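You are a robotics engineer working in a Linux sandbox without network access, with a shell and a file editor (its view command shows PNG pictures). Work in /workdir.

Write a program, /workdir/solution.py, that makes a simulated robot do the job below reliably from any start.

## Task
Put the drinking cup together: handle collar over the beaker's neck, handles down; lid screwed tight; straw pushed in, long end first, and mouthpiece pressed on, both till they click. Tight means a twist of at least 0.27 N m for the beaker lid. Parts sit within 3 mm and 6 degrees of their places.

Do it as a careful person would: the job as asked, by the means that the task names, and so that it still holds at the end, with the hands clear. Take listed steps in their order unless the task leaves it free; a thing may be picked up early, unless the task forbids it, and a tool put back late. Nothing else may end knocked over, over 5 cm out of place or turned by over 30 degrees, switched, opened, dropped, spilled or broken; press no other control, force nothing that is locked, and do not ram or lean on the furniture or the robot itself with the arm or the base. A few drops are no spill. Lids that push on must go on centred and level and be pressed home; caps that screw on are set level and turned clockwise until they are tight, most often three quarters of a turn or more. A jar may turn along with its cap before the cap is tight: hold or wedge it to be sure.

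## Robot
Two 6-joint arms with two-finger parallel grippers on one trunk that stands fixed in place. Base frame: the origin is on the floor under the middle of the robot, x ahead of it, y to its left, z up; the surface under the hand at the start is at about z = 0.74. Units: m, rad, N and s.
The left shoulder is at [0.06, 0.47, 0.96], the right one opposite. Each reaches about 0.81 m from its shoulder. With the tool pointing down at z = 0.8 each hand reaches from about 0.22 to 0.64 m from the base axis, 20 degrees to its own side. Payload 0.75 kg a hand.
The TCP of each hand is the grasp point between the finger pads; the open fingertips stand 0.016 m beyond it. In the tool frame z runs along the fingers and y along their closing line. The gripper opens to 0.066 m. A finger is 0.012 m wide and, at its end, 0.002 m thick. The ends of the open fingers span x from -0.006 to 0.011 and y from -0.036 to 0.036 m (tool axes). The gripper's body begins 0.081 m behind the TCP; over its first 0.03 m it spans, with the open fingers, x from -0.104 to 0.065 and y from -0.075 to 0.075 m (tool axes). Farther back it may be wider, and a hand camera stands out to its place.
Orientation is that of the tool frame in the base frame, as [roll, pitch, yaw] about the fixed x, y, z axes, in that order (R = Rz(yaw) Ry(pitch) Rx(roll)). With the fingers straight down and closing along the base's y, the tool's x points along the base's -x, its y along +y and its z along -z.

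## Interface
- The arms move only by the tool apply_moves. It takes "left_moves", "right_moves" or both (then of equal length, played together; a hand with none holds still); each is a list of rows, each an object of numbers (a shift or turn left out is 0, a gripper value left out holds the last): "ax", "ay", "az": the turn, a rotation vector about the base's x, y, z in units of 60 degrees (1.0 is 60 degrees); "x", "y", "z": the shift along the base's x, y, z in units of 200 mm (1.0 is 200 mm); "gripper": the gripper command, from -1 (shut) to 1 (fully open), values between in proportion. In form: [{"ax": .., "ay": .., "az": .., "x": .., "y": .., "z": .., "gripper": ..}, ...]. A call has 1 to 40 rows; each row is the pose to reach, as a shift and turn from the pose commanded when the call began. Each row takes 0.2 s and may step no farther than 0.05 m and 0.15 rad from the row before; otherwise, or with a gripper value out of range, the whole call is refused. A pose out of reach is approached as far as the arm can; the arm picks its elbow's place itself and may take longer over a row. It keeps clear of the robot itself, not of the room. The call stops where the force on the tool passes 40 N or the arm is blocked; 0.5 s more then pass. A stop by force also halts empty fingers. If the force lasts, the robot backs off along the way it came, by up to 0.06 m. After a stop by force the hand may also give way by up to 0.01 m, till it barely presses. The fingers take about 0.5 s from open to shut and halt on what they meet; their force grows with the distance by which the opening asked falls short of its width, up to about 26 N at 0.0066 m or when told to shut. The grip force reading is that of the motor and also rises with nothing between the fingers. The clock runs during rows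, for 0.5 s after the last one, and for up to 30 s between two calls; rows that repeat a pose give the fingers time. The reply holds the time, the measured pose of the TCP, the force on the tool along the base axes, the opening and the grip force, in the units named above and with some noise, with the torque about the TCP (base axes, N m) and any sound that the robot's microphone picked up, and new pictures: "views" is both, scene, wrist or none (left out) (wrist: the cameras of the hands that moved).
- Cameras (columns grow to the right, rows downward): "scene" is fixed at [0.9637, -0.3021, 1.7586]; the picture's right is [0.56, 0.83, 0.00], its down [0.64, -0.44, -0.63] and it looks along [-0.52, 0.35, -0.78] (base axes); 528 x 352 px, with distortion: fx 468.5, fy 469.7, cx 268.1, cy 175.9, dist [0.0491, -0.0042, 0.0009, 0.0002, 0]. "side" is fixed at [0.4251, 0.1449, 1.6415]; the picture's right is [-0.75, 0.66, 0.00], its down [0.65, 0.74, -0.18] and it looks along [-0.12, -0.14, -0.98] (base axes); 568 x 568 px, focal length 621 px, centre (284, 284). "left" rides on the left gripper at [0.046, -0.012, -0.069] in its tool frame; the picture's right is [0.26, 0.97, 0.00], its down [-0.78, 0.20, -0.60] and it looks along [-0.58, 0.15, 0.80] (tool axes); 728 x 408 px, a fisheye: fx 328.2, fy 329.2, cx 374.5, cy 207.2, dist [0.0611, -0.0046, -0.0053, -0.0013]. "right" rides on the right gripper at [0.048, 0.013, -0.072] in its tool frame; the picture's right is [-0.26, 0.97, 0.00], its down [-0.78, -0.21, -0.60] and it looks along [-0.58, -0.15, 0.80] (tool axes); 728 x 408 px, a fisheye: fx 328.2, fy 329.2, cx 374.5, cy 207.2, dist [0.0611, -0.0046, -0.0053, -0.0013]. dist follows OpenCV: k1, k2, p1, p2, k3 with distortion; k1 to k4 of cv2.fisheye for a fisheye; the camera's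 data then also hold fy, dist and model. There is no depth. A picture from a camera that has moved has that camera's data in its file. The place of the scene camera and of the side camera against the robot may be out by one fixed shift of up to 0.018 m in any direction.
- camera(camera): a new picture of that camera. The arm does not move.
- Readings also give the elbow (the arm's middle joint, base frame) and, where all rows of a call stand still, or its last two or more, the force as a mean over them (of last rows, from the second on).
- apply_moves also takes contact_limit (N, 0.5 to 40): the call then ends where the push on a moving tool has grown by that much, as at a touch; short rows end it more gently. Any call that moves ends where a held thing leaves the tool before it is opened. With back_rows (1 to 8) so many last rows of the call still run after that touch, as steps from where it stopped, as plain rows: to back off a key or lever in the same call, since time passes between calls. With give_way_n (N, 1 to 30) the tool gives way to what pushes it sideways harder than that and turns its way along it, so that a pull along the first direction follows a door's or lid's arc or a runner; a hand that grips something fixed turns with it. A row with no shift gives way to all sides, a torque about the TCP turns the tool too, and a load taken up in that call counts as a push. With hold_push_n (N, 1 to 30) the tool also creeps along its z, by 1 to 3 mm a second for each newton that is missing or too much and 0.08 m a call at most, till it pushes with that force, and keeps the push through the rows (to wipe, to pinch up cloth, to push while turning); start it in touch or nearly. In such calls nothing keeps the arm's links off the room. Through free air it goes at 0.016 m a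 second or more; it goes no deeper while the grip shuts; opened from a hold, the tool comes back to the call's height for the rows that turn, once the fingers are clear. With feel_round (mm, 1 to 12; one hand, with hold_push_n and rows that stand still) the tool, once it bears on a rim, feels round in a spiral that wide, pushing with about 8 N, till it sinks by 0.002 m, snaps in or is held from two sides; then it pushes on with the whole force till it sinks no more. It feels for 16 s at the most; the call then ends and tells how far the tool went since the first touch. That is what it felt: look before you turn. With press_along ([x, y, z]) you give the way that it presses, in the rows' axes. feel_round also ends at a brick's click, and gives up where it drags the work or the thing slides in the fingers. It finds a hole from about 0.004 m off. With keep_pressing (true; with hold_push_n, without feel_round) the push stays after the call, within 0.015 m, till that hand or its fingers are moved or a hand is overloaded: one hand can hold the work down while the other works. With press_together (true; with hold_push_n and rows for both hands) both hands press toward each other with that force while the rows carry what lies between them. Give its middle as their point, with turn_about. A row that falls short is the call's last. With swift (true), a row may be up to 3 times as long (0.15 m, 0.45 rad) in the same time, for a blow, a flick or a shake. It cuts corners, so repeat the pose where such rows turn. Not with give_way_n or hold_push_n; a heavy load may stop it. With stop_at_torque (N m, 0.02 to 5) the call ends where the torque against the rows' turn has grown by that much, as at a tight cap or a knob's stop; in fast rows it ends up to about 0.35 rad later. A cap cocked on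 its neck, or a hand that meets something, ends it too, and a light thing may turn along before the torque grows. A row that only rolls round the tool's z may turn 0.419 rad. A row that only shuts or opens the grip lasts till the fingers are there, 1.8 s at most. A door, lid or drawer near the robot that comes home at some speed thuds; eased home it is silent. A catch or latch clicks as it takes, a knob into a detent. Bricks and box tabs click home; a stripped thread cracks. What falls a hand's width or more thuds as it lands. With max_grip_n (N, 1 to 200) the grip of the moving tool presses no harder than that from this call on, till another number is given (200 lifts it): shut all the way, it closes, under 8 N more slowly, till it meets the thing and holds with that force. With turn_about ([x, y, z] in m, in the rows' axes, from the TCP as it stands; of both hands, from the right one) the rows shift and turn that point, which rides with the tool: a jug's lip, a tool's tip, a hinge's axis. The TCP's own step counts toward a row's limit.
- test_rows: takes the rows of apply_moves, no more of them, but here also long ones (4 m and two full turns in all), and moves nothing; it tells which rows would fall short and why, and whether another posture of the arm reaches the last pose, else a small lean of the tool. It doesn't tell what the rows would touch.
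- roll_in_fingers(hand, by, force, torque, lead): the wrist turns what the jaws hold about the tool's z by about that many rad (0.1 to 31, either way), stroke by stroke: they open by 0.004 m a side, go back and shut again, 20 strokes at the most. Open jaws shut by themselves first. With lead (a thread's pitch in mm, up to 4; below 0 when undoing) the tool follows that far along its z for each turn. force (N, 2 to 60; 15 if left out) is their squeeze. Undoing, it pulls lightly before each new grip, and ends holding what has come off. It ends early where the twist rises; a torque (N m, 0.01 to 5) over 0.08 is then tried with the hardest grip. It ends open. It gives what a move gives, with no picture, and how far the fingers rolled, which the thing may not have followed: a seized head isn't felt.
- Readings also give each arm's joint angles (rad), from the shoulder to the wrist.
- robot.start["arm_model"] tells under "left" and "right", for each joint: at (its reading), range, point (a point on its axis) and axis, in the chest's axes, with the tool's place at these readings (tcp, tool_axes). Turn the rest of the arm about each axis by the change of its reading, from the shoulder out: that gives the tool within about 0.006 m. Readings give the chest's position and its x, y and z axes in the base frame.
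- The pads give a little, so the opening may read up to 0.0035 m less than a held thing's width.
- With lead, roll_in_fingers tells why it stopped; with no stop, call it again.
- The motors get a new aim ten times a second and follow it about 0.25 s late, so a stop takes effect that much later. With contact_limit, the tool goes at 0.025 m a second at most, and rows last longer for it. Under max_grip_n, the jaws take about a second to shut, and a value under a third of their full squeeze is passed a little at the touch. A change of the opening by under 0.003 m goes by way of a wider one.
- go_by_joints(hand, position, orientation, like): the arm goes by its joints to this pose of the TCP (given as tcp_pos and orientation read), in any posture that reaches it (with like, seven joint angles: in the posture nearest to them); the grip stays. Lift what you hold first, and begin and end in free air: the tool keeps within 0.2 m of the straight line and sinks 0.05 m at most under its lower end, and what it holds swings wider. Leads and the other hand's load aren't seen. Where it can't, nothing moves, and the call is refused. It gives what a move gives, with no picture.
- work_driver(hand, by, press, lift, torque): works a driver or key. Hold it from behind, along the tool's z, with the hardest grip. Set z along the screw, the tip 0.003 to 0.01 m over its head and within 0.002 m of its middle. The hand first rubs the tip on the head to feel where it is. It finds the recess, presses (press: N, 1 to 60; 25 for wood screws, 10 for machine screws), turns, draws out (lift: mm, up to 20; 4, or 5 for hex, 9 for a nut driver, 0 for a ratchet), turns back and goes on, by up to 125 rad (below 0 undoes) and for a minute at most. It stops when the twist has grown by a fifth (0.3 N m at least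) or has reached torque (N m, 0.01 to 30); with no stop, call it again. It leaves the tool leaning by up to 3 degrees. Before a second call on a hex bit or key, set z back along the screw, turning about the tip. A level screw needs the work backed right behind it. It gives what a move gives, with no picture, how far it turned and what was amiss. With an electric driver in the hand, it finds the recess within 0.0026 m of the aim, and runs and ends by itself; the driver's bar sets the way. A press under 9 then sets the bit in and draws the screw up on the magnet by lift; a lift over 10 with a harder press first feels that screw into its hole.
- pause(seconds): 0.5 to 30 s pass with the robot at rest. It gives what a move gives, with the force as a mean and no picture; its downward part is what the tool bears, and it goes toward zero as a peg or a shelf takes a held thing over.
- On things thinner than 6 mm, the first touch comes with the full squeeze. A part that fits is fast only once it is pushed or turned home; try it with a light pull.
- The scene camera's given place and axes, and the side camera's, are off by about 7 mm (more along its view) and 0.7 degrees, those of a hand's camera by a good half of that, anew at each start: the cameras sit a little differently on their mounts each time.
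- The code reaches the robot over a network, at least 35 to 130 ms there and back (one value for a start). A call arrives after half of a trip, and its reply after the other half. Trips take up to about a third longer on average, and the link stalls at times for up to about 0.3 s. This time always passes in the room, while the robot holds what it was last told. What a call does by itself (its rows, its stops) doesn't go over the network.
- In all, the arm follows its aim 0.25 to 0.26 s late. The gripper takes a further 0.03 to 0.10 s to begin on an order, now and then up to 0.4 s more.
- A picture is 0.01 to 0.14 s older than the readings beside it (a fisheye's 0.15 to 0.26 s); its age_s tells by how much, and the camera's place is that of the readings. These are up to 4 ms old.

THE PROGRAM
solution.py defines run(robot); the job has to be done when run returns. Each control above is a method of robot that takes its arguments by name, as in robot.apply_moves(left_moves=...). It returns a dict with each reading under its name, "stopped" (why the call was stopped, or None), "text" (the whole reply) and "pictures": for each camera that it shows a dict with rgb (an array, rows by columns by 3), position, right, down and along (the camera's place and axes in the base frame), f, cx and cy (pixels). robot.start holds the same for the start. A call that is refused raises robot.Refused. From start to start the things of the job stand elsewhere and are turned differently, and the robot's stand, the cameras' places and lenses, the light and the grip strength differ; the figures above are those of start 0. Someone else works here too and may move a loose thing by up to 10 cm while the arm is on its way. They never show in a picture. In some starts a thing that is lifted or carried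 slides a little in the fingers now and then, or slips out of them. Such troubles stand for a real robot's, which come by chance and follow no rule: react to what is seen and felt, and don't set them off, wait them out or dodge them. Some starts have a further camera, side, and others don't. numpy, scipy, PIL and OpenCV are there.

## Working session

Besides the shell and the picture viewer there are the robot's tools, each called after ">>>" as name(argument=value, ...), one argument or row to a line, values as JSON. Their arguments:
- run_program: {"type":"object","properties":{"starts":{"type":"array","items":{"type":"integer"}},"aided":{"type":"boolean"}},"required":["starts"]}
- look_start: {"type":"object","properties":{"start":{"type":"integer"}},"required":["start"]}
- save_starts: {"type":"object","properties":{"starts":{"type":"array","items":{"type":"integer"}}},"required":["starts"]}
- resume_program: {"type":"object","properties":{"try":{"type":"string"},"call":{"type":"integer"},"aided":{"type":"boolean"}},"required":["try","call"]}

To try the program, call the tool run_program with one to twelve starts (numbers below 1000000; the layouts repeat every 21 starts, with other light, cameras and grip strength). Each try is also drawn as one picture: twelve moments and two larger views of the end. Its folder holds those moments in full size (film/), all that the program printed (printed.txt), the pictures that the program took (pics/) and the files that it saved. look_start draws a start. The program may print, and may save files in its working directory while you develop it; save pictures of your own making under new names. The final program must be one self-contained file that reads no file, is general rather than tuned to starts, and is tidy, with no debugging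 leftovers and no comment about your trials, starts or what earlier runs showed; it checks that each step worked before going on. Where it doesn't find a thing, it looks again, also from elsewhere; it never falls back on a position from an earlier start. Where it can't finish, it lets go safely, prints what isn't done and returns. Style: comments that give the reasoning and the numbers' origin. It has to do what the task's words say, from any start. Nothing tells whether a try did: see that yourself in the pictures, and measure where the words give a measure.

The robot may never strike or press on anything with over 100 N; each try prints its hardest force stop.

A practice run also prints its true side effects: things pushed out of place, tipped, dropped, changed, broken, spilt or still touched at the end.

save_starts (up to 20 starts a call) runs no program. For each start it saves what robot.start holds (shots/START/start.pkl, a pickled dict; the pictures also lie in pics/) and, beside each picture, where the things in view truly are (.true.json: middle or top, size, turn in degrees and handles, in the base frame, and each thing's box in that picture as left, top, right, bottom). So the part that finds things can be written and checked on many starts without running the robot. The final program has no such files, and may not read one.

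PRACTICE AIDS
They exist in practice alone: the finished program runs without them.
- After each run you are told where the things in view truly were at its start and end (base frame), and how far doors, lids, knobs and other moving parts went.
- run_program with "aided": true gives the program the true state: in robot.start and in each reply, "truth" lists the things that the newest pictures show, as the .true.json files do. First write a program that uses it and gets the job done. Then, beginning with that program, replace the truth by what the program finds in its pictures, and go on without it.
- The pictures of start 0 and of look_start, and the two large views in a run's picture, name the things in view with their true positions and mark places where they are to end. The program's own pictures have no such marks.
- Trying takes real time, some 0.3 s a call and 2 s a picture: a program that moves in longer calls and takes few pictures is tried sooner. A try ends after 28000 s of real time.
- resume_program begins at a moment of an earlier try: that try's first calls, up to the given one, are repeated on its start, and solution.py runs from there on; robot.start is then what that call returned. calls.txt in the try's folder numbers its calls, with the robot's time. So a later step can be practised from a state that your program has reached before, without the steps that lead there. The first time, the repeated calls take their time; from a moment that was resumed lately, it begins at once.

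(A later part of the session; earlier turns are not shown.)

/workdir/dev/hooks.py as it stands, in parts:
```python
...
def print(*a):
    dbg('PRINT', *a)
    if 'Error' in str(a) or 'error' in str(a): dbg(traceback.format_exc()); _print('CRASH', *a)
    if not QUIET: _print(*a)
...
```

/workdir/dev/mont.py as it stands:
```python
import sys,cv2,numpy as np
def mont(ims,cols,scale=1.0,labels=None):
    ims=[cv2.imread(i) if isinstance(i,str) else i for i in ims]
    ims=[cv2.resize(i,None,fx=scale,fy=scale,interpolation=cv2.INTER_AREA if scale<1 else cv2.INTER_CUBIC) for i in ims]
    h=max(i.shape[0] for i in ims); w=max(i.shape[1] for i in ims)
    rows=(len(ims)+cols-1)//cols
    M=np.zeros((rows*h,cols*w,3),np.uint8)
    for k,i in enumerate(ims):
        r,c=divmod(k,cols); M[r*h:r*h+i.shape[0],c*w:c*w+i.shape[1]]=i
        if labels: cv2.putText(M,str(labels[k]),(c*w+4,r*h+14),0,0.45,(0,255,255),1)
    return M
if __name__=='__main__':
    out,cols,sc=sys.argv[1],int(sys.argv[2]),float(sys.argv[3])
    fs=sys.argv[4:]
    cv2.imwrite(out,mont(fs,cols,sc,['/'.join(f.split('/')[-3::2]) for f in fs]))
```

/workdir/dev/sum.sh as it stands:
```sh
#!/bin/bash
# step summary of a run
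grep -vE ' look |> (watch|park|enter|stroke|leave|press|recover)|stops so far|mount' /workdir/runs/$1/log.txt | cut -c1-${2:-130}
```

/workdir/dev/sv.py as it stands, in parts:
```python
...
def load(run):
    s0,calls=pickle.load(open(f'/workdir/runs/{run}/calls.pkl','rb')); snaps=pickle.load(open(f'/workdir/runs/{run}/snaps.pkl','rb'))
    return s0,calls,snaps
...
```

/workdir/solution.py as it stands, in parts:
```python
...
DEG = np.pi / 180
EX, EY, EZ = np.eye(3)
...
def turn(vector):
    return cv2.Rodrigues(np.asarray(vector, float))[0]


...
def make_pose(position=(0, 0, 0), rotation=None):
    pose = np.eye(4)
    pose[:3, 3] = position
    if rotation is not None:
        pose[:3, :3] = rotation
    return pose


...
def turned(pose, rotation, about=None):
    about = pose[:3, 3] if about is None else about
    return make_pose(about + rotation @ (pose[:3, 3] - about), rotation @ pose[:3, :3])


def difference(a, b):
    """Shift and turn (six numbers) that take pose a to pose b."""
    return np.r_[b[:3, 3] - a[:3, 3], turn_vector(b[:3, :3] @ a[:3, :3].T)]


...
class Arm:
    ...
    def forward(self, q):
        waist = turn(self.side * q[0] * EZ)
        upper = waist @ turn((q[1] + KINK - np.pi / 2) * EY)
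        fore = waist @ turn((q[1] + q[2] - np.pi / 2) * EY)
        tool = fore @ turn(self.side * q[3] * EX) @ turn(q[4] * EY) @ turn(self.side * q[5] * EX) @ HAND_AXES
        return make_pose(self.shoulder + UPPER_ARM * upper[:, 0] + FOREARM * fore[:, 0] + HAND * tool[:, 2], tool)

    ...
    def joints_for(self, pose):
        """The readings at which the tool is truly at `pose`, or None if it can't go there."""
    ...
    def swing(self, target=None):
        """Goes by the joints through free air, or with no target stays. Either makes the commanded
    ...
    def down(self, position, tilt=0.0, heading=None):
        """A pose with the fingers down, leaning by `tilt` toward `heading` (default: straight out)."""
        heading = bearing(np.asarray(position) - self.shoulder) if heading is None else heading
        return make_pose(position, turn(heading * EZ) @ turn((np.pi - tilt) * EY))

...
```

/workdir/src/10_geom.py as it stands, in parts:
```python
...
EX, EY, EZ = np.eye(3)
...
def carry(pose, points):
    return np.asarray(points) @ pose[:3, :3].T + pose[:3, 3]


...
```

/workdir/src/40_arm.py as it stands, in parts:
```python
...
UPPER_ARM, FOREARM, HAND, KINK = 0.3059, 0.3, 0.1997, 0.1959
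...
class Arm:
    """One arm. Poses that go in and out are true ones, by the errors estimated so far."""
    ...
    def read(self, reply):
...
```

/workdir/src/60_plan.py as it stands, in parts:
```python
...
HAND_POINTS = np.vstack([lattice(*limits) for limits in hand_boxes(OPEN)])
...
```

```bash
cd /workdir && cat src/70_job.py dev/hooks.py dev/drop.py dev/cup.py
```

```text
# ---------------------------------------------------------------------------------------------
# The job
# ---------------------------------------------------------------------------------------------

TIGHT = 0.37  # N m beyond the wrist's friction: the 0.27 asked for, and three times the reading's noise.
MOST_STEPS, MOST_SETBACKS = 60, 16  # With nothing amiss, the job takes about 15 steps.


class Job(Hands):
    def __init__(self, robot):
        super().__init__(robot)
        self.fast = set()  # Parts that were seen to seat (the collar), felt to be tight or heard to click.
        self.twists = {arm: [0.1] for arm in self.arms}  # Read while the lid still ran freely.

    def on_cup(self, name, slack):
        """Whether a part is centred and level on the cup, at most `slack` over its seat."""
        if self.world.parents.get(name) != "beaker" or name in self.world.missing:
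            return False
        pose = self.world.poses[name]
        middle = carry(pose, 100 * MM * EZ if name == "straw" else MOUTH[name])
        # A seat, a catch or a tight thread places a part more exactly than the pictures can measure it.
        doubt = 2.5 if name in self.fast else 1
        return (norm(middle[:2]) < doubt * 2.8 * MM and lean(pose) < doubt * 5 * DEG
                and -7 * MM < pose[2, 3] - SEAT[name] < doubt * slack)

    def done(self, name):
        if name == "collar":  # It was checked before the lid went on, and can't get past that.
            return self.on_cup(name, 2.5 * MM) or self.world.parents.get("lid") == "beaker"
        return name in self.fast and self.on_cup(name, 2.5 * MM)

    def undone(self):
        return [name for name in SEAT if not self.done(name)]

    def in_hand(self):
        return [name for arm in self.arms for name in self.world.riders(arm.name)]

    def advance(self):
        """Does the next thing that the state of the parts calls for."""
        world, name = self.world, self.undone()[0]
        blind = [arm for arm in self.arms if arm.mount is None]
        source = world.parents.get(name, "holder" if name in IN_HOLDER else None)
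        lost = [thing for thing in ("beaker", source, name) if thing in world.missing]
        if blind:
            self.calibrate(blind[0])
        elif not self.surveyed:
            self.survey()
        elif lost:
            self.find(lost[0])
        elif self.in_hand():
            self.handle(self.in_hand()[0], to_cup=self.in_hand()[0] == name and (name != "lid" or self.well_placed()))
        elif world.parents.get("lid") != "beaker" and not self.well_placed():
            self.handle("beaker", to_cup=False)
        elif name == "lid" and not self.well_placed(2 * AWKWARD):  # The lid has to come off for the beaker to be moved.
            self.handle("lid", to_cup=False)
        elif name != "collar" and self.on_cup(name, ENTRY[name] - SEAT[name] - 2 * MM):
            self.screw() if name == "lid" else self.press_again(name)
        else:
            self.handle(name, to_cup=True)
        if not self.undone():
            self.inspect()

    def well_placed(self, most_strain=1):
        """Whether the beaker stands where a hand can turn the lid from straight above, with room for the handles."""
        place = self.world.place("beaker")
        cramp = max(65 * MM - elbow_room(obstacles(self.world, "beaker", *SEAT), place), 0) / (10 * MM)
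        strain = min(screwing_strain(arm, place) for arm in self.arms)
        return max(cramp, strain) < most_strain and lean(self.world.pose("beaker")) < 10 * DEG

    def handle(self, name, to_cup):
        """Takes a thing up, or if it is in a hand, brings it where it is to go."""
        planner = self.planner(name)
        plan = planner.to_cup() if to_cup else planner.to_table()
        if planner.held is None and plan.cost == np.inf:
            if 40 * MM < norm((middle_of(name, self.world.pose(name)) - self.world.place("beaker"))[:2]) < 0.12:
                self.handle("beaker", to_cup=False)  # It has fallen so near that the cup is in the hand's way.
                return
            self.world.missing.add(name)  # Its pose may be misjudged.
            raise Setback(f"no hand can take the {name} as it lies")
        if planner.held is None:
            self.fast.discard(name)
            self.take(name, plan)
        elif plan.cost == np.inf:
            self.put_aside(name)
        elif plan.fitting:
            self.fit(name, plan.arm, plan.goal)
        else:
            self.set_down(name, plan.goal)

    def over_cup(self, name, height):
        """The tool's pose that has the part upright on the cup's axis, its underside at `height`."""
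        part, cup = self.world.pose(name), self.world.pose("beaker")
        goal = make_pose(carry(cup, height * EZ), turn_onto(part[:3, 2], EZ) @ part[:3, :3])
        # The straw and the mouthpiece go into what is there, even if that is a little off the axis.
        below = {"straw": "lid", "mouthpiece": "straw"}.get(name, "beaker")
        goal[:2, 3] = carry(self.world.pose(below), HEIGHT[below] * EZ)[:2]
        return goal @ inverse(self.world.poses[name])

    def look_at_cup(self, name):
        before = self.world.place("beaker")
        self.look_holding(name, *self.arms)
        if "beaker" in self.world.missing or norm(self.world.place("beaker") - before) > 20 * MM:
            raise Setback("the cup isn't where it was")

    def fit(self, name, arm, goal):
        """Lines a part up over the cup, with the other hand watching from the side, and lowers it."""
        world = self.world
        seat = goal @ inverse(world.poses[name])
        above = shifted(seat, (ENTRY[name] - SEAT[name] + 20 * MM) * EZ)
        # With the long straw, the hand's own camera sees the cup only from a little short of it.
        short = shifted(above, 60 * MM * unit(above[:3, 0] * [1, 1, 0])) if name == "straw" else above
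        self.travel(arm, short if arm.strain(short) < arm.strain(above) + 1 else above)
        self.watch(self.other(arm), carry(goal, MOUTH[name] + (ENTRY[name] - SEAT[name]) * EZ), [seat, above, short])
        self.look_at_cup(name)
        arm.move(self.over_cup(name, ENTRY[name] + 18 * MM))
        arm.heard = ""
        for _ in range(4):
            if self.enter(name, arm):
                break
            arm.move(self.over_cup(name, ENTRY[name] + 10 * MM), 5 * MM)
        else:
            self.put_aside(name)  # To be looked at and taken afresh.
            raise Setback(f"the {name} won't go on")
        # The lid comes to rest on its thread, up to 5 mm over its seat.
        arm.move(self.over_cup(name, SEAT[name] + (3 * MM if name == "lid" else 0)), 4 * MM)
        if name in IN_HOLDER:
            self.press(name, arm)
        self.leave(name, arm, world.pose(name))

    def enter(self, name, arm):
        """Tries to start a part on its way; the arm's softness keeps a miss down to a few newtons."""
        world = self.world
        for look in range(4):
            self.look_at_cup(name)
            tool, mouth = self.over_cup(name, ENTRY[name] + 6 * MM), carry(world.poses[name], MOUTH[name])
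            miss = carry(tool, mouth) - carry(arm.pose(), mouth)
            if look and norm(miss[:2]) < 0.6 * MM and lean(world.pose(name)) < 1.5 * DEG:
                break
            arm.settle(tool, mouth)
        depth = 7 * MM if name in ("lid", "mouthpiece") else 11 * MM
        arm.move(self.over_cup(name, ENTRY[name] - depth), 2.5 * MM)
        world.loosen(name, 2)
        world.loosen("beaker", 2)
        self.look_at_cup(name)
        mouth = carry(world.pose(name), MOUTH[name]) - MOUTH[name] - world.place("beaker")
        return mouth[2] < ENTRY[name] - depth / 2 and norm(mouth[:2]) < 3 * MM and lean(world.pose(name)) < 6 * DEG

    def press(self, name, arm):
        """Presses harder step by step until the part clicks."""
        for aim in [arm.pressing(force) for force in (3, 6, 9, 12, 15, 18)]:
            if not ("snap" in arm.heard or "click" in arm.heard):
                arm.play([(arm.aim + aim) / 2, aim])
        if "snap" in arm.heard or "click" in arm.heard:
            self.fast.add(name)
        arm.play([arm.slack()])

    def press_again(self, name):
        """For a part that has found its place but hasn't clicked."""
        plan = self.planner(name).to_cup()
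        if plan.cost == np.inf or not plan.fitting:
            raise Setback(f"no hand can press the {name} home")
        self.grip(name, plan.arm, plan.grasp, plan.start)
        plan.arm.heard = ""
        self.press(name, plan.arm)
        self.leave(name, plan.arm, self.world.pose(name))
        if self.on_cup(name, 1 * MM):  # It was home already, and its click went unheard.
            self.fast.add(name)

    def leave(self, name, arm, pose):
        """Lets go of a part on the cup and looks where it has come to rest."""
        lever = 100 * MM * EZ if name == "straw" else MOUTH[name]
        self.world.put(name, pose, "beaker", spread(2 * MM, 2 * DEG, lever=lever))
        self.world.loosen("beaker", 3)
        self.let_go(arm)
        self.world.look(*self.arms)
        if name == "collar" and self.on_cup(name, 2.5 * MM):
            self.fast.add(name)

    def screw(self):
        """One stroke on the lid, of up to five sixths of a turn."""
        world = self.world
        arm = min(self.arms, key=lambda arm: screwing_strain(arm, world.place("lid")))
        joints = arm.joints_for(arm.down(world.place("lid") + SCREWING.tool[:3, 3]))
        if joints is None:
            raise Setback("no hand can turn the lid")
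        joints[5] = -2.7 * arm.side  # The wrist, wound back.
        tool = arm.pose_at(joints)
        self.travel(arm, shifted(tool, LIFT * EZ))
        self.watch(self.other(arm), world.place("lid"), all_round(tool, 12) + [arm.pose()])
        self.grip("lid", arm, SCREWING, tool @ inverse(SCREWING.tool))
        if self.stroke(arm):
            world.loosen("lid", 15)
            world.loosen("beaker", 3)
            world.look(*self.arms)
            # A lid that jams askew gives a twist too, but stays high: then it is backed off again.
            if self.on_cup("lid", 2.5 * MM):
                self.fast.add("lid")
            else:
                arm.play([arm.slack(), np.r_[arm.slack()[:5], joints[5]]])
        self.leave("lid", arm, world.pose("lid"))

    def stroke(self, arm):
        """Turns the wrist clockwise till it reads TIGHT or is at its end.

        Pressing the cup on the table holds it: its foot grips with 0.03 N m for each newton. The
        twist read is what passes through the thread, so a cup that turns along can't fake it."""
        light, hard = arm.pressing(17), arm.pressing(28)
        arm.play(np.linspace(arm.aim, light, 4)[1:])
        roll, twist, stiff_steps = light[5], 0, 0
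        while roll * arm.side < 2.55:
            stiff = twist > 0.12
            stiff_steps += stiff
            roll += (0.07 if stiff else 0.3) * arm.side
            # Two short steps take a held cup from snug to tight; if they don't, it slips.
            arm.play([np.r_[(hard if stiff_steps > 2 else light)[:5], roll]])
            if not stiff:
                self.twists[arm].append(arm.twist)
            twist = arm.twist - min(np.median(self.twists[arm]), 0.2)
            if twist > TIGHT:
                arm.play([arm.aim] * 2)  # At rest the friction lets go, and the twist itself is left.
                if arm.twist > TIGHT - 0.03:
                    return True
        return False

    def recover(self):
        """After a setback: stops pressing, notes what has dropped and lifts the hands clear."""
        self.world.note_drops()
        for arm in self.arms:
            self.attempt(arm.swing)
            if not self.world.riders(arm.name) and arm.squeeze > 3:
                arm.jaws(min(arm.gap + 24 * MM, OPEN))
            if arm.pose()[2, 3] < TABLE + 0.16:
                arm.lift(30 * MM)

    def inspect(self):
        """Looks at the whole cup from both sides, with the hands off it."""
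        top = self.world.place("beaker") + 0.1 * EZ
        for arm in sorted(self.arms, key=lambda arm: norm(arm.pose()[:3, 3] - top)):
            self.watch(arm, top, [self.other(arm).pose()])
        for name in SEAT:
            self.world.loosen(name, 5)
        self.world.look(*self.arms)

    def attempt(self, step, *arguments):
        """Runs a step and tells whether it went through."""
        try:
            step(*arguments)
        except Exception as setback:  # Whatever goes wrong, the hands must still get to let go safely.
            print(f"{type(setback).__name__}: {setback}")
            return False
        return True


def run(robot):
    job, setbacks = Job(robot), 0
    for _ in range(MOST_STEPS):
        if not job.undone() or setbacks == MOST_SETBACKS:
            break
        if not job.attempt(job.advance):
            setbacks += 1
            job.attempt(job.recover)
    for name in job.in_hand():
        job.attempt(job.put_aside, name)
    for arm in job.arms:
        job.attempt(job.park, arm)
    for name in job.undone():
        print(f"Not done: the {name} isn't fitted.")
# ---- dev hooks ----
import re, os, pickle, time, traceback
np.set_printoptions(precision=1, suppress=True, linewidth=200)
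_LOG = open('log.txt', 'w'); _S = {'n': 0, 'truth': {}, 'time': 0}
TN = {'beaker': 'drinking beaker', 'collar': 'handle collar', 'lid': 'beaker lid', 'straw': 'valve straw', 'mouthpiece': 'mouthpiece', 'holder': 'straw holder'}
def dbg(*a):
    a = [f'{x:.2f}' if isinstance(x, float) else x for x in a]
    _print(f"[{_S['n']} {_S['time']:.0f}s]", re.sub(r'(?<=\S) +', ' ', ' '.join(map(str, a))).replace('[ ', '[').replace('array', ''), file=_LOG); _LOG.flush()
_print = print
def print(*a):
    dbg('PRINT', *a)
    if 'Error' in str(a) or 'error' in str(a): dbg(traceback.format_exc()); _print('CRASH', *a)
    if not QUIET: _print(*a)
QUIET = True
class _Rec:
    def __init__(s, r):
        s._r = r; s.start = r.start; s.Refused = r.Refused; s.calls = []; s._note(r.start)
    def _note(s, rep):
        for t in rep.get('truth') or []: _S['truth'][t['name']] = _S.setdefault('all', {})[t['name'], str(t.get('centre'))] = dict(t, n=_S['n'])
        _S['time'] = rep.get('time', _S['time'])
    def __getattr__(s, k):
        def f(**kw):
            _S['n'] += 1
            try: rep = getattr(s._r, k)(**kw)
            except s.Refused as e:
                dbg('REFUSED', k, e); s.calls.append((k, kw, str(e))); raise
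            s._note(rep)
            c = dict(rep); c['pictures'] = {n: dict(p, rgb=cv2.imencode('.png', p['rgb'])[1]) for n, p in (rep.get('pictures') or {}).items()}
            s.calls.append((k, kw, c))
            for l in rep['text'].splitlines():
                if k != 'camera' and not l.startswith(('time', 'left_', 'right_', 'chest', 'left joints', 'right joints')): dbg('  TEXT', k, l)
            return rep
        return f
def _overlay(pic, gs):
    im = pic.rgb[..., ::-1].astype(np.uint8).copy()
    cs, _ = cv2.findContours(np.isfinite(pic.blinds).astype(np.uint8), cv2.RETR_LIST, cv2.CHAIN_APPROX_NONE); cv2.drawContours(im, cs, -1, (0, 110, 0), 1)
    for g, hid in zip(gs, covers(pic, gs)):
        T = pic.seen_from(g.world()); P, _ = pic.outline(SHAPES[g.name], T)
        for u in np.rint(pic.project(carry(T, P))).astype(int):
            if pic.within(u): im[u[1], u[0]] = (128, 0, 128) if hid[u[1], u[0]] else (0, 0, 255)
    return im
_look = World.look
def _look2(self, *arms, **kw):
    t0 = time.process_time(); out = _look(self, *arms, **kw); pics, gs = out
    os.makedirs('ov', exist_ok=True)
    for h, p in pics.items(): cv2.imwrite(f"ov/{_S['n']:04d}_{h}.jpg", _overlay(p, [gs[n] for n in self.poses]), [1, 92, cv2.IMWRITE_JPEG_SAMPLING_FACTOR, cv2.IMWRITE_JPEG_SAMPLING_FACTOR_444])
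    s = ''
    for n in self.poses:
        g = gs[n]
        if g.expected:
            s += f' {n[:3]} {g.support}/{g.expected}'
            t = _S['truth'].get(TN[n])
            if t and t['n'] >= _S['n'] - 1: s += str(np.rint((middle_of(n, self.pose(n)) - t['centre']) * 1e3).astype(int)) + (f"t{t['tilt']}/{lean(self.pose(n))/DEG:.0f}" if t['tilt'] or lean(self.pose(n)) > DEG else '')
    dbg('look', ''.join(a.name[0] for a in arms), s, 'MISSING ' + str(self.missing) if self.missing else '', f'{time.process_time()-t0:.1f}s')
    SNAPS[_S['n']] = pickle.dumps(({k: v for k, v in self.__dict__.items() if k not in ('robot', 'arms', 'pictures')}, {n: {k: v for k, v in a.__dict__.items() if k not in ('robot', 'reply')} for n, a in self.arms.items()}))
    return out
SNAPS = {}
def restore(robot, path, n):
    wd, ad = pickle.loads(pickle.load(open(f'/workdir/runs/{path}/snaps.pkl', 'rb'))[n])
    s0, calls = pickle.load(open(f'/workdir/runs/{path}/calls.pkl', 'rb'))
    robot.start = {**s0, **robot.pause(seconds=.5)}
    w = World(robot); w.__dict__.update(wd)
    for k, a in w.arms.items(): a.__dict__.update(ad[k])
    return w
World.look = _look2
_run = run
def run(robot):
    r = _Rec(robot)
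    try: _run(r)
    except Exception:
        dbg(traceback.format_exc()); _print('CRASH', traceback.format_exc()[-300:])
    finally:
        if not os.environ.get('REPLAY'): pickle.dump((robot.start, r.calls), open('calls.pkl', 'wb')); pickle.dump(SNAPS, open('snaps.pkl', 'wb'))
def tr(n):
    t = _S['truth'].get(TN[n]); return t and f"{n[:3]}{np.rint(np.array(t['centre'][:2]) * 1e3)} y{t['yaw']:.0f} t{t['tilt']} z{t['foot_top_z'][0]*1e3-740:.0f}" + ('' if t['n'] >= _S['n'] - 1 else 'OLD')
def _trace(cls, *names):
    for nm in names:
        def mk(f, nm):
            def g(self, *a, **k):
                d = [x if isinstance(x, str) else x.name if isinstance(x, Arm) else f'{x.arm.name} c{x.cost:.1f} p{180-lean(x.grasp.tool)/DEG:.0f} w{x.grasp.width*1e3:.0f}' if isinstance(x, Plan) else '' for x in a]
                dbg('>', nm, *d); r = f(self, *a, **k)
                if nm in ('enter', 'stroke', 'watch') and (nm != 'watch' or not r): dbg('<', nm, r, *([a[0].twist] if nm == 'stroke' else [tr(a[0])] if nm == 'enter' else []))
                if nm == 'leave': dbg('< leave', self.world.poses[a[0]][:3, 3] * 1e3, lean(self.world.poses[a[0]]) / DEG, tr(a[0]), tr('beaker'))
                if nm == 'press': dbg('< press', a[1].heard)
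                if nm == 'take': dbg('< take gap', a[1].arm.gap * 1e3, 'lean', lean(self.world.pose(a[0])) / DEG)
                if nm == 'inspect': dbg('< inspect', *[f'{n[:3]}{self.world.poses[n][:3, 3] * 1e3}{lean(self.world.poses[n]) / DEG:.1f}' for n in SEAT])
                return r
            return g
        setattr(cls, nm, mk(getattr(cls, nm), nm))
_trace(Job, 'find', 'take', 'set_down', 'fit', 'enter', 'press', 'press_again', 'leave', 'screw', 'stroke', 'recover', 'inspect', 'watch', 'park', 'put_aside')
_trace(Planner, 'to_table')
_loc = World.locate
def _loc2(self, n, pictures, place):
    was = n not in self.missing and self.pose(n); _loc(self, n, pictures, place); t = _S['truth'].get(TN[n])
    dbg('PRINT locate', n, len(pictures), 'MISSING' if n in self.missing else ('kept' if was is not False and np.allclose(was, self.pose(n)) else 'new', self.parents[n], round(lean(self.pose(n)) / DEG), np.rint((middle_of(n, self.pose(n)) - (t['centre'] if t else 0)) * 1e3)), tr(n))
World.locate = _loc2
_fm = find_mount
def find_mount(p, g):
    m, sh = _fm(p, g); dbg('mount', sh, difference(p[0].mount, m) * 1e3); return m, sh
MOST_STEPS, MOST_SETBACKS = 30, 7
# ---- practice only: drops each part once ----
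DROPS = {'collar', 'lid', 'straw', 'mouthpiece', 'beaker'}
_follow = Arm.follow
_init = Hands.__init__
def _init2(self, robot):
    _init(self, robot); Arm.world = self.world
    Arm.rng = np.random.default_rng(int(abs(sum(robot.start['left_tcp_pos'])) * 1e4))
    global MOST_STEPS, MOST_SETBACKS
    MOST_STEPS, MOST_SETBACKS = 50, 13
Hands.__init__ = _init2
def _follow2(self, poses, step):
    held = [n for n in self.world.riders(self.name) if n in DROPS]
    if held and len(poses) > 2:
        DROPS.discard(held[0]); k = min(int(self.rng.uniform(.2, 1.25) * len(poses)) + 1, len(poses))
        _follow(self, poses[:k], step); dbg('PRINT DROP', held[0], k, len(poses), self.world.place(held[0]) * 1e3)
        try: _follow(self, [turned(self.pose(), turn(self.rng.normal(0, 9 * DEG, 3) * [1, 1, 0] * (held[0] != 'beaker')))], step)
        except Setback: pass
        self.play([self.aim], min(self.gap + .005, OPEN)); self.jaws(0)
        raise Setback('dropped')
    _follow(self, poses, step)
Arm.follow = _follow2
_handle = Job.handle
def _handle2(self, name, to_cup):
    if name == 'mouthpiece' and not hasattr(self, 'x'):
        self.x = 1; return _handle(self, 'beaker', False)
    _handle(self, name, to_cup)
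Job.handle = _handle2
```

```bash
cd /workdir && dev/sum.sh 019_start9 260 | sed -n '/DROP straw/,$p' | head -40; echo; dev/sum.sh 019_start16 260 | sed -n '/DROP mouth/,$p' | head -40
```

```text
[349 526s] PRINT DROP straw 12 12 [309.9 -121.5 864.7]
[351 528s]   TEXT apply_moves heard: thud
[352 529s] PRINT Setback: dropped
[355 532s] > find straw
[362 545s] PRINT locate straw 3 ('kept', None, 88, ([-6., -2., 0.])) str[278. -93.] y13 t88 z-5
[362 545s] > to_table 
[362 545s] > take straw left c9.4 p70 w8
[366 560s]   TEXT apply_moves left hand out of reach, approached as far as the arm can: row 4 (row 4: the arm would meet the robot's body; short by 0.003 m and 0.0 rad)
[366 560s] PRINT Setback: the left hand fell short: out of reach
[369 564s] > to_table 
[369 564s] > take straw left c9.5 p70 w8
[372 573s]   TEXT apply_moves left hand out of reach, approached as far as the arm can: row 4 (row 4: the arm would meet the robot's body; short by 0.007 m and 0.0 rad)
[372 573s] PRINT Setback: the left hand fell short: out of reach
[375 576s] > to_table 
[375 576s] > take straw left c10.0 p70 w8
[380 587s]   TEXT apply_moves left hand out of reach, approached as far as the arm can: row 3 (row 3: the arm would meet the robot's body; short by 0.005 m and 0.0 rad)
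[380 587s] PRINT Setback: the left hand fell short: out of reach
[383 590s] > to_table 
[383 590s] > take straw left c9.6 p70 w8
[386 601s]   TEXT apply_moves left hand out of reach, approached as far as the arm can: row 4 (row 4: the arm would meet the robot's body; short by 0.006 m and 0.0 rad)
[386 601s] PRINT Setback: the left hand fell short: out of reach
[389 604s] > to_table 
[389 604s] > take straw left c9.5 p70 w8
[392 614s]   TEXT apply_moves left hand out of reach, approached as far as the arm can: row 4 (row 4: the arm would meet the robot's body; short by 0.006 m and 0.0 rad)
[392 614s] PRINT Setback: the left hand fell short: out of reach
[395 617s] > to_table 
[395 617s] > take straw left c9.5 p70 w8
[398 626s]   TEXT apply_moves left hand out of reach, approached as far as the arm can: row 4 (row 4: the arm would meet the robot's body; short by 0.006 m and 0.0 rad)
[398 626s] PRINT Setback: the left hand fell short: out of reach
[401 629s] > to_table 
[401 629s] > take straw left c9.6 p70 w8
[404 639s]   TEXT apply_moves left hand out of reach, approached as far as the arm can: row 4 (row 4: the arm would meet the robot's body; short by 0.003 m and 0.0 rad)
[404 639s] PRINT Setback: the left hand fell short: out of reach
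[409 648s] PRINT Not done: the straw isn't fitted.
[409 648s] PRINT Not done: the mouthpiece isn't fitted.

[466 776s] PRINT DROP mouthpiece 10 10 [336.2 2.6 904.8]
[468 778s]   TEXT apply_moves heard: thud
[469 779s] PRINT Setback: dropped
[472 782s] > find mouthpiece
[479 798s] PRINT locate mouthpiece 3 ('new', None, 100, ([-3., 1., 0.])) mou[256. -26.] y117 t100 z-5
[479 798s] > to_table 
[479 798s] > take mouthpiece right c9.2 p110 w15
[484 812s]   TEXT apply_moves stopped in row 1 (right hand): the arm was blocked (arm near the robot's body); the commanded pose is now the measured one
[484 812s] PRINT Setback: the right hand fell short: stopped in row 1 (right hand): the arm was blocked (arm near the robot's body); the commanded pose is now the measured one
[487 816s] > to_table 
[487 816s] > take mouthpiece right c7.2 p120 w15
[492 824s]   TEXT apply_moves right hand out of reach, approached as far as the arm can: row 2 (row 2: the arm would meet the robot's body; short by 0.004 m and 0.0 rad)
[492 824s] PRINT Setback: the right hand fell short: out of reach
[494 825s] REFUSED go_by_joints it found no way there; nothing moved
[494 825s] PRINT Setback: the right hand can't go there: it found no way there; nothing moved
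[495 827s] > to_table 
[495 827s] > take mouthpiece right c7.4 p120 w15
[496 832s]   TEXT apply_moves right hand out of reach, approached as far as the arm can: row 4 (row 4: the arm would meet the robot's body; short by 0.004 m and 0.0 rad)
[496 832s] PRINT Setback: the right hand fell short: out of reach
[501 840s] PRINT Not done: the mouthpiece isn't fitted.
```

```bash
cd /workdir && dev/sum.sh 019_start14 200 | sed -n '/> set_down beaker/,$p' | head -50; cat dev/calls.py dev/ds.py dev/sv.py dev/pl2.py
```

```text
[383 553s] > set_down beaker 
[384 556s] PRINT DROP beaker 6 7 [319.9 60.1 768.7]
[387 560s] PRINT Setback: dropped
[390 563s] > to_table
[390 563s] > set_down beaker 
[393 568s] PRINT Setback: something is in the way of the left hand
[396 571s] > find lid
[403 583s] PRINT locate lid 3 MISSING lid[294. 300.] y38 t8 z229
[404 583s] < watch False
[404 583s] < watch False
[404 583s] < watch False
[407 590s] < watch False
[407 590s] < watch False
[413 597s] PRINT locate lid 3 MISSING lid[295. 300.] y38 t8 z230
[419 604s] PRINT locate lid 3 MISSING lid[295. 300.] y38 t8 z231
[425 611s] PRINT locate lid 3 MISSING lid[295. 300.] y38 t8 z231
[431 618s] PRINT locate lid 3 MISSING lid[295. 300.] y38 t8 z232
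[437 626s] PRINT locate lid 3 MISSING lid[295. 300.] y37 t8 z232
[443 637s] PRINT locate lid 3 MISSING lid[295. 300.] y37 t7 z232
[449 646s] PRINT locate lid 3 ('kept', 'beaker', 7, ([-11., -9., 17.])) lid[295. 300.] y37 t7 z232
[449 646s] > to_table
[449 646s] > set_down beaker 
[453 659s] PRINT Setback: something is in the way of the left hand
[456 663s] > find lid
[463 674s] PRINT locate lid 3 MISSING lid[294. 302.] y34 t10 z229
[464 674s] < watch False
[464 674s] < watch False
[464 674s] < watch False
[467 680s] < watch False
[467 680s] < watch False
[473 688s] PRINT locate lid 3 MISSING lid[295. 302.] y34 t10 z230
[479 695s] PRINT locate lid 3 MISSING lid[295. 301.] y34 t10 z231
[485 702s] PRINT locate lid 3 MISSING lid[295. 301.] y33 t9 z231
[491 710s] PRINT locate lid 3 MISSING lid[295. 302.] y33 t9 z232
[497 718s] PRINT locate lid 3 MISSING lid[295. 302.] y33 t9 z232
[503 730s] PRINT locate lid 3 MISSING lid[295. 302.] y33 t9 z232
[509 740s] PRINT locate lid 3 ('kept', 'beaker', 8, ([-27., 8., 5.])) lid[295. 302.] y33 t9 z232
[509 740s] > to_table
[509 740s] > set_down beaker 
[512 750s] PRINT Setback: the beaker isn't in the fingers as it was
[515 755s] > find beaker
[518 758s] > to_table
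[518 758s] > set_down beaker 
[529 772s] > take mouthpiece right c0.4 p20 w15
[542 791s] < take gap 13.60 lean 1.26
[542 791s] > fit mouthpiece right 
[543 795s] PRINT DROP mouthpiece 10 10 [317.2 63.1 909.9]
[546 799s] PRINT Setback: dropped
[548 801s] > fit mouthpiece right 
[587 838s] < enter True mou[318. 60.] y-123 t1 z140
import sys,pickle,numpy as np
s0,calls=pickle.load(open(f'/workdir/runs/{sys.argv[1]}/calls.pkl','rb'))
names=sys.argv[4].split(',') if len(sys.argv)>4 else []
for n in range(int(sys.argv[2]),int(sys.argv[3])+1):
    k,kw,r=calls[n-1]; h=kw.get('hand') or kw.get('camera') or next(iter(kw)).split('_')[0]
    if h not in('left','right'): continue
    o=f'{n} {k[:5]} {h[0]} '+(f"{len(kw[h+'_moves'])}r " if k=='apply_moves' else f"to {np.round(kw['position'],3)} {np.round(np.delete(kw['like'],2),2)} " if k[0]=='g' else '')
    if isinstance(r,str): print(o,r); continue
    if k!='camera': o+=f"t{r['time']:.1f} {np.rint(np.array(r[h+'_tcp_pos'])*1e3).astype(int)} q{np.round(np.delete(r[h+'_joint angles'],2),2)} F{np.rint(r[h+'_contact_force']).astype(int)} g{r[h+'_finger_gap']*1e3:.1f}/{r[h+'_grip_force']:.0f} "
    else: o+=' '.join(f"{t['name'].split()[-1]}{t['centre']} y{t['yaw']} t{t['tilt']}" for t in r.get('truth') or [] if t['name'].split()[-1] in names and t['name']!='lid')
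    o+=' '.join(l for l in r['text'].splitlines() if k!='camera' and not l.startswith(('time','left_','right_','chest','left joints','right joints','force stops')))
    print(' '.join(o.split()))
# dataset of looks: yields (run, n, world, pictures, guesses, ok names)
exec(open('/workdir/dev/sv.py').read())
TN = {'beaker': 'drinking beaker', 'collar': 'handle collar', 'lid': 'beaker lid', 'straw': 'valve straw', 'mouthpiece': 'mouthpiece', 'holder': 'straw holder'}
def looks(run,every=1,only=None):
    s0,calls,snaps=load(run)
    for n in sorted(snaps)[::every]:
        if only and n not in only: continue
        w=world_at(s0,snaps,n); pics={}; T={}
        for m in (n-1,n):
            if calls[m-1][0]=='camera' and (m==n or (m not in snaps and calls[m-1][1]['camera'] in w.arms)):
                h,d=data_at(calls,m); pics[h]=w.picture(w.arms[h],d); pics[h].carrier,=independent((w.arms[h].pose(),spread(0,0),None)); pics[h].data=d
                T.update({t['name']:t for t in calls[m-1][2].get('truth') or []})
        gs=independent(*[(w.pose(k),spread(0,0),k) for k in w.poses])
        ok={k for k in w.poses if TN[k] in T and norm(middle_of(k,w.pose(k))-T[TN[k]]['centre'])<.011}
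        yield n,w,pics,gs,ok
# survey pictures of a run, offline
import sys,pickle,glob,time,types,re
sys.path.insert(0,'/workdir/dev')
exec(''.join(open(f).read() for f in sorted(glob.glob('/workdir/src/*.py'))))
from lay import things
from mont import mont
np.set_printoptions(precision=3,suppress=True,linewidth=200)
def load(run):
    s0,calls=pickle.load(open(f'/workdir/runs/{run}/calls.pkl','rb')); snaps=pickle.load(open(f'/workdir/runs/{run}/snaps.pkl','rb'))
    return s0,calls,snaps
def world_at(s0,snaps,n):
    wd,ad=pickle.loads(snaps[n]); w=World(types.SimpleNamespace(start=s0)); w.__dict__.update(wd)
    for k,a in w.arms.items(): a.__dict__.update(ad[k])
    return w
def data_at(calls,n):
    (h,p),=calls[n-1][2]['pictures'].items(); return h,dict(p,rgb=cv2.imdecode(p['rgb'],1))
def survey(run,count=6):
    s0,calls,snaps=load(run); ns=sorted(snaps)[:count]; W=world_at(s0,snaps,ns[-1]); views=[]
    for n in ns:
        w=world_at(s0,snaps,n); h,d=data_at(calls,n); views.append((W.arms[h],w.picture(w.arms[h],d),w.arms[h].joints))
    return W,views
exec(open('/workdir/dev/pl.py').read().split("if __name__")[0])
rng=np.random.default_rng(int(sys.argv[1]))
for name,tip in [('collar',(65,0))]*4+[('collar',(180,0))]*2+[('collar',(0,90))]*2+[('collar','far')]*3+[('lid',(180,0)),('lid',(90,0))]+[('straw',(88,0))]*3+[('mouthpiece',(90,0))]*3+[('beaker',(92,0))]*2:
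    s=rng.integers(21); w,w.clutter=true_world(s)
    if s in (8,11,18,20): w.put('beaker',resting('beaker',free_spots(w,'beaker')[0]),None,on_table(0,0))
    for n in SEAT:
        if n==name or name=='beaker': break
        w.put(n,Planner(w,n).to_cup().goal,'beaker',on_table(0,0))
    while True:
        if tip=='far': pose=resting(name,w.arms['left'].shoulder+rng.uniform(.72,.77)*turn(rng.uniform(-40,-20)*DEG*EZ)@EX,rng.uniform(0,7))
        else: pose=resting(name,w.place('beaker')+(w.place(name)-w.place('beaker'))*rng.uniform()+rng.normal(0,.05,3),rng.uniform(0,7),tip)
        if KDTree(obstacles(w,name)).query(carry(pose,CLOUDS[name]))[0].min()>.012: break
    w.put(name,pose,None,on_table(0,0)); o=f'{s} {name} {tip}'; t0=time.time()
    for k in range(5):
        P=Planner(w,name); p=P.to_table() if name=='beaker' else P.to_cup(); o+=' | '+show(p)
        if p.cost==np.inf: o+=f' taking {P.taking.min():.1f}'
        if p.fitting or p.cost==np.inf or name=='beaker': break
        w.put(name,p.goal,None,on_table(0,0))
    print(o,f'{time.time()-t0:.0f}s',flush=True)
```

```bash
cd /workdir && cat > /tmp/b.py <<'E'
exec(open('/workdir/dev/sv.py').read())
import os
for run in sorted(os.listdir('/workdir/runs')):
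    if not os.path.exists(f'/workdir/runs/{run}/calls.pkl') or not os.path.exists(f'/workdir/runs/{run}/log.txt'): continue
    if "robot's body" not in open(f'/workdir/runs/{run}/log.txt').read(): continue
    s0,calls=pickle.load(open(f'/workdir/runs/{run}/calls.pkl','rb'))
    R=types.SimpleNamespace(start=s0)
    for n,(k,kw,r) in enumerate(calls,1):
        if not isinstance(r,str) and "robot's body" in r['text']:
            h=kw.get('hand') or next(iter(kw)).split('_')[0]
            a=Arm(R,h); a.read(r); P=a.read_pose
            hp=carry(P,HAND_POINTS); i=hp[:,0].argmin()
            print(run,n,h,'tcp',P[:3,3],'z',P[:3,2],'wrist',P[:3,3]-HAND*P[:3,2],'elbow',r[h+'_elbow'],'minx',hp[i],a.joints.round(2))
E
OMP_NUM_THREADS=1 python3 /tmp/b.py
```

```text
015_start4 365 right tcp [ 0.256 -0.061  0.777] z [ 0.267  0.192 -0.944] wrist [ 0.203 -0.099  0.966] elbow [0.1303, -0.2839, 1.1938] minx [ 0.148 -0.095  0.983] [ 1.2   0.52  1.91 -0.41  0.47  0.93]
017_start18 96 left tcp [0.092 0.529 0.967] z [ 0.017 -0.244 -0.97 ] wrist [0.089 0.578 1.16 ] elbow [0.0105, 0.2911, 1.2058] minx [0.008 0.568 1.084] [-1.31 -0.85  2.56  0.08  1.66 -2.55]
017_start18 104 left tcp [0.092 0.528 0.967] z [ 0.017 -0.242 -0.97 ] wrist [0.089 0.577 1.161] elbow [0.0116, 0.2915, 1.2047] minx [0.008 0.567 1.085] [-1.31 -0.85  2.56  0.08  1.66 -2.55]
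017_start18 114 left tcp [0.093 0.534 0.964] z [ 0.023 -0.228 -0.974] wrist [0.088 0.58  1.158] elbow [0.0142, 0.2921, 1.2045] minx [0.008 0.569 1.082] [-1.32 -0.84  2.56  0.08  1.63 -2.54]
017_start18 124 left tcp [0.092 0.534 0.965] z [ 0.021 -0.227 -0.974] wrist [0.088 0.58  1.159] elbow [0.0136, 0.2898, 1.2047] minx [0.007 0.569 1.083] [-1.32 -0.84  2.56  0.08  1.63 -2.54]
017_start18 132 left tcp [0.096 0.53  0.966] z [ 0.011 -0.241 -0.97 ] wrist [0.093 0.578 1.16 ] elbow [0.0058, 0.2931, 1.2036] minx [0.012 0.569 1.084] [-1.27 -0.84  2.56  0.08  1.65 -2.52]
017_start18 142 left tcp [0.093 0.533 0.965] z [ 0.022 -0.225 -0.974] wrist [0.089 0.578 1.159] elbow [0.0121, 0.291, 1.2053] minx [0.008 0.568 1.083] [-1.31 -0.85  2.57  0.08  1.64 -2.53]
017_start18 150 left tcp [0.091 0.526 0.968] z [ 0.013 -0.243 -0.97 ] wrist [0.089 0.575 1.162] elbow [0.0109, 0.2893, 1.1994] minx [0.007 0.566 1.086] [-1.3  -0.86  2.56  0.08  1.67 -2.56]
017_start18 158 left tcp [0.09  0.525 0.968] z [ 0.017 -0.244 -0.97 ] wrist [0.087 0.573 1.162] elbow [0.0133, 0.2839, 1.1996] minx [0.006 0.564 1.086] [-1.32 -0.87  2.56  0.08  1.68 -2.57]
017_start18 166 left tcp [0.096 0.53  0.966] z [ 0.008 -0.244 -0.97 ] wrist [0.094 0.578 1.16 ] elbow [0.0018, 0.2967, 1.2051] minx [0.012 0.569 1.084] [-1.27 -0.84  2.56  0.08  1.65 -2.52]
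017_start18 174 left tcp [0.092 0.528 0.967] z [ 0.013 -0.242 -0.97 ] wrist [0.089 0.576 1.161] elbow [0.0097, 0.2908, 1.2002] minx [0.008 0.567 1.085] [-1.3  -0.85  2.56  0.08  1.66 -2.55]
019_start16 484 right tcp [ 0.233 -0.018  0.804] z [ 0.327 -0.083 -0.941] wrist [ 0.167 -0.001  0.992] elbow [0.1101, -0.2417, 1.1589] minx [0.11  0.002 1.004] [ 1.35  0.67  1.5  -0.41  1.03  0.8 ]
019_start16 492 right tcp [ 0.239 -0.026  0.786] z [ 0.28   0.191 -0.941] wrist [ 0.183 -0.064  0.973] elbow [0.1207, -0.2719, 1.1829] minx [ 0.127 -0.064  0.989] [ 1.28  0.56  1.79 -0.41  0.56  0.91]
019_start16 496 right tcp [ 0.233 -0.029  0.804] z [ 0.279  0.189 -0.942] wrist [ 0.177 -0.066  0.992] elbow [0.1157, -0.2774, 1.1932] minx [ 0.121 -0.066  1.008] [ 1.29  0.51  1.8  -0.39  0.6   0.9 ]
019_start9 366 left tcp [ 0.251 -0.05   0.792] z [ 0.333 -0.252 -0.909] wrist [0.184 0.001 0.973] elbow [0.1177, 0.2356, 1.1503] minx [ 0.134 -0.004  0.874] [ 1.31  0.71  1.48 -0.44  0.65  0.27]
019_start9 372 left tcp [ 0.25  -0.049  0.792] z [ 0.335 -0.256 -0.907] wrist [0.183 0.002 0.973] elbow [0.1203, 0.2369, 1.1491] minx [ 0.133 -0.003  0.874] [ 1.31  0.71  1.49 -0.45  0.64  0.28]
019_start9 380 left tcp [ 0.25  -0.049  0.789] z [ 0.332 -0.248 -0.91 ] wrist [0.184 0.001 0.971] elbow [0.1187, 0.2361, 1.1456] minx [ 0.133 -0.004  0.872] [ 1.31  0.72  1.48 -0.44  0.65  0.28]
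019_start9 386 left tcp [ 0.25  -0.05   0.793] z [ 0.336 -0.254 -0.907] wrist [0.183 0.    0.974] elbow [0.1201, 0.2356, 1.1484] minx [ 0.133 -0.005  0.875] [ 1.31  0.71  1.48 -0.44  0.65  0.27]
019_start9 392 left tcp [ 0.25  -0.05   0.792] z [ 0.337 -0.253 -0.907] wrist [0.183 0.001 0.973] elbow [0.1208, 0.2368, 1.1464] minx [ 0.133 -0.005  0.874] [ 1.31  0.71  1.48 -0.45  0.65  0.28]
019_start9 398 left tcp [ 0.25  -0.05   0.793] z [ 0.331 -0.254 -0.909] wrist [0.184 0.001 0.974] elbow [0.1186, 0.2389, 1.1499] minx [ 0.133 -0.004  0.875] [ 1.31  0.71  1.48 -0.44  0.65  0.27]
019_start9 404 left tcp [ 0.251 -0.048  0.79 ] z [ 0.332 -0.247 -0.91 ] wrist [0.184 0.002 0.972] elbow [0.1236, 0.2353, 1.1471] minx [ 0.134 -0.003  0.873] [ 1.31  0.71  1.48 -0.44  0.65  0.27]
```

View /workdir/start0/pics/000_scene.png

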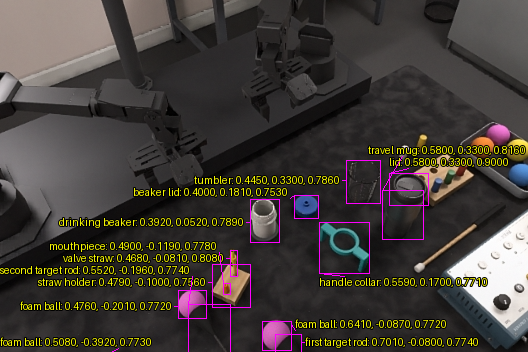

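```bash
cd /workdir && cat > dev/probe.py <<'E'
def run(robot):
    import pickle
    rng=np.random.default_rng(0); out=[]
    a=Arm(robot,'left'); b=Arm(robot,'right')
    b.swing(b.down([0.35,-0.55,1.05]))
    a.swing(a.down([0.36,0.05,0.98],0.2))
    while len(out)<700:
        p=np.array([rng.uniform(.14,.33),rng.uniform(-.15,.45),rng.uniform(.76,1.05)])
        P=turned(a.down(p,rng.uniform(-15,45)*DEG),turn(rng.normal(0,.2,3)))@make_pose(rotation=turn(rng.uniform(-2,2)*EZ))
        q=a.joints_for(P)
        if q is None: continue
        step=difference(a.forward(a.aim),P)/np.repeat([0.2,60*DEG],3)
        try: r=robot.test_rows(left_moves=[dict(zip(("x","y","z","ax","ay","az"),step.tolist()))])
        except robot.Refused as e: print(e); continue
        out.append((q,P,r['text']))
    pickle.dump((robot.start,out),open('probe.pkl','wb'))
E
cat src/*.py dev/probe.py > solution.py
```

```text
(no output)
```

>>> run_program(
  starts=[0],
  aided=true,
)

```text
start 0: the program ran to its end; ended at 82 s after 702 calls; force stops 0; side effects: none; picture: runs/020_start0/film.png
truly, at the start (base frame, m): drinking beaker middle [0.392, 0.052, 0.789], turned -74.0 degrees; handle collar middle [0.559, 0.17, 0.771], turned -169.0 degrees; beaker lid middle [0.4, 0.181, 0.753], turned -23.0 degrees; valve straw middle [0.468, -0.081, 0.808], turned -61.0 degrees; mouthpiece middle [0.49, -0.119, 0.778], turned -61.0 degrees; foam ball middle [0.476, -0.201, 0.772], turned -87.0 degrees; straw holder middle [0.479, -0.1, 0.756], turned -61.0 degrees; second target rod middle [0.552, -0.196, 0.774], turned to -0.0 degrees (shut 0.0, open 8.0); lid middle [0.58, 0.33, 0.9], turned -60.0 degrees; tumbler middle [0.445, 0.33, 0.786], turned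 -90.0 degrees; travel mug middle [0.58, 0.33, 0.816], turned -60.0 degrees; foam ball middle [0.641, -0.087, 0.772], turned -83.0 degrees; foam ball middle [0.508, -0.392, 0.773], turned -75.0 degrees; fifth target rod middle [0.567, -0.377, 0.774], turned to 0.0 degrees (shut 0.0, open 8.0); first target rod middle [0.701, -0.08, 0.774], turned to -0.0 degrees (shut 0.0, open 8.0)
truly, at the end (base frame, m): drinking beaker middle [0.392, 0.052, 0.789], turned -74.0 degrees; handle collar middle [0.559, 0.17, 0.771], turned -169.0 degrees; beaker lid middle [0.4, 0.181, 0.753], turned -23.0 degrees; valve straw middle [0.468, -0.081, 0.808], turned -61.0 degrees; mouthpiece middle [0.49, -0.119, 0.778], turned -61.0 degrees; straw holder middle [0.479, -0.1, 0.756], turned -61.0 degrees; foam ball middle [0.465, -0.588, 0.77], turned -53.0 degrees; foam ball middle [0.47, -0.677, 0.783], turned -57.0 degrees; foam ball middle [0.476, -0.201, 0.772], turned -87.0 degrees; fourth target rod middle [0.547, -0.527, 0.772], turned to 0.0 degrees (shut 0.0, open 8.0); sixth target rod middle [0.547, -0.626, 0.783], turned to 0.0 degrees (shut 0.0, open 8.0); foam ball middle [0.508, -0.392, 0.773], turned -75.0 degrees; tumbler middle [0.445, 0.33, 0.786], turned -90.0 degrees; lid middle [0.58, 0.33, 0.9], turned -60.0 degrees; second target rod middle [0.552, -0.196, 0.774], turned to -0.0 degrees (shut 0.0, open 8.0); foam ball middle [0.641, -0.087, 0.772], turned -83.0 degrees
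truly, parts that move: second target rod turns from 0 (shut) to 8 (open) degrees: -0 at the start, -0 to -0 on the way, -0 at the end; fifth target rod turns from 0 (shut) to 8 (open) degrees: 0 at the start, 0 to 0 on the way, 0 at the end; first target rod turns from 0 (shut) to 8 (open) degrees: -0 at the start, -0 to -0 on the way, -0 at the end; fourth target rod turns from 0 (shut) to 8 (open) degrees: 0 at the start, 0 to 0 on the way, 0 at the end; sixth target rod turns from 0 (shut) to 8 (open) degrees: 0 at the start, 0 to 0 on the way, 0 at the end
```

```bash
cd /workdir && cat > /tmp/b.py <<'E'
exec(open('/workdir/dev/sv.py').read())
import collections
s0,out=pickle.load(open('/workdir/runs/020_start0/probe.pkl','rb'))
print(collections.Counter(re.sub(r'-?[\d.]+','#',t)[:150] for _,_,t in out).most_common(8))
a=Arm(types.SimpleNamespace(start=s0),'left')
im=np.full((700,1500,3),255,np.uint8)
for q,P,t in out:
    w=P[:3,3]-HAND*P[:3,2]
    up=turn(a.side*q[0]*EZ)@turn((q[1]+KINK-np.pi/2)*EY); e=a.shoulder+UPPER_ARM*up[:,0]
    c=(0,0,255) if 'body' in t else (255,0,0) if 'short' in t and 'no row' not in t and 'row 1' in t else (0,160,0)
    for k,p in enumerate((P[:3,3],w,e)):
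        cv2.circle(im,(int(p[0]*1000+100+500*k),int(500-p[1]*1000)),3,c,-1)
for k in range(3):
    for x in (0,.1,.2,.3): cv2.line(im,(int(x*1000+100+500*k),0),(int(x*1000+100+500*k),700),(200,200,200))
for y in range(0,700,100): cv2.line(im,(0,y),(1500,y),(200,200,200) if y!=500 else (0,0,0))
cv2.imwrite('/tmp/b.png',im)
E
OMP_NUM_THREADS=1 python3 /tmp/b.py
```

```text
[('every row is in reach', 559), ("left hand would fall short: row # (row #: the arm would meet the robot's body; short by # m and # rad; no clear posture reaches the last pose from her", 123), ('left hand would fall short: row # (row #: joint # at its end (# is at the shoulder); short by # m and # rad; no clear posture reaches the last pose fr', 7), ("left hand would fall short: row # (row #: the arm can't take that pose from this posture; short by # m and # rad; another posture of the arm reaches t", 5), ("left hand would fall short: row # (row #: the arm can't take that pose from this posture; short by # m and # rad; no clear posture reaches the last po", 3), ('left hand would fall short: row # (row #: joint # at its end (# is at the shoulder); short by # m and # rad; another posture of the arm reaches the la', 2), ("left hand would fall short: row # (row #: the arm would meet the robot's body; short by # m and # rad; another posture of the arm reaches the last pos", 1)]
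```

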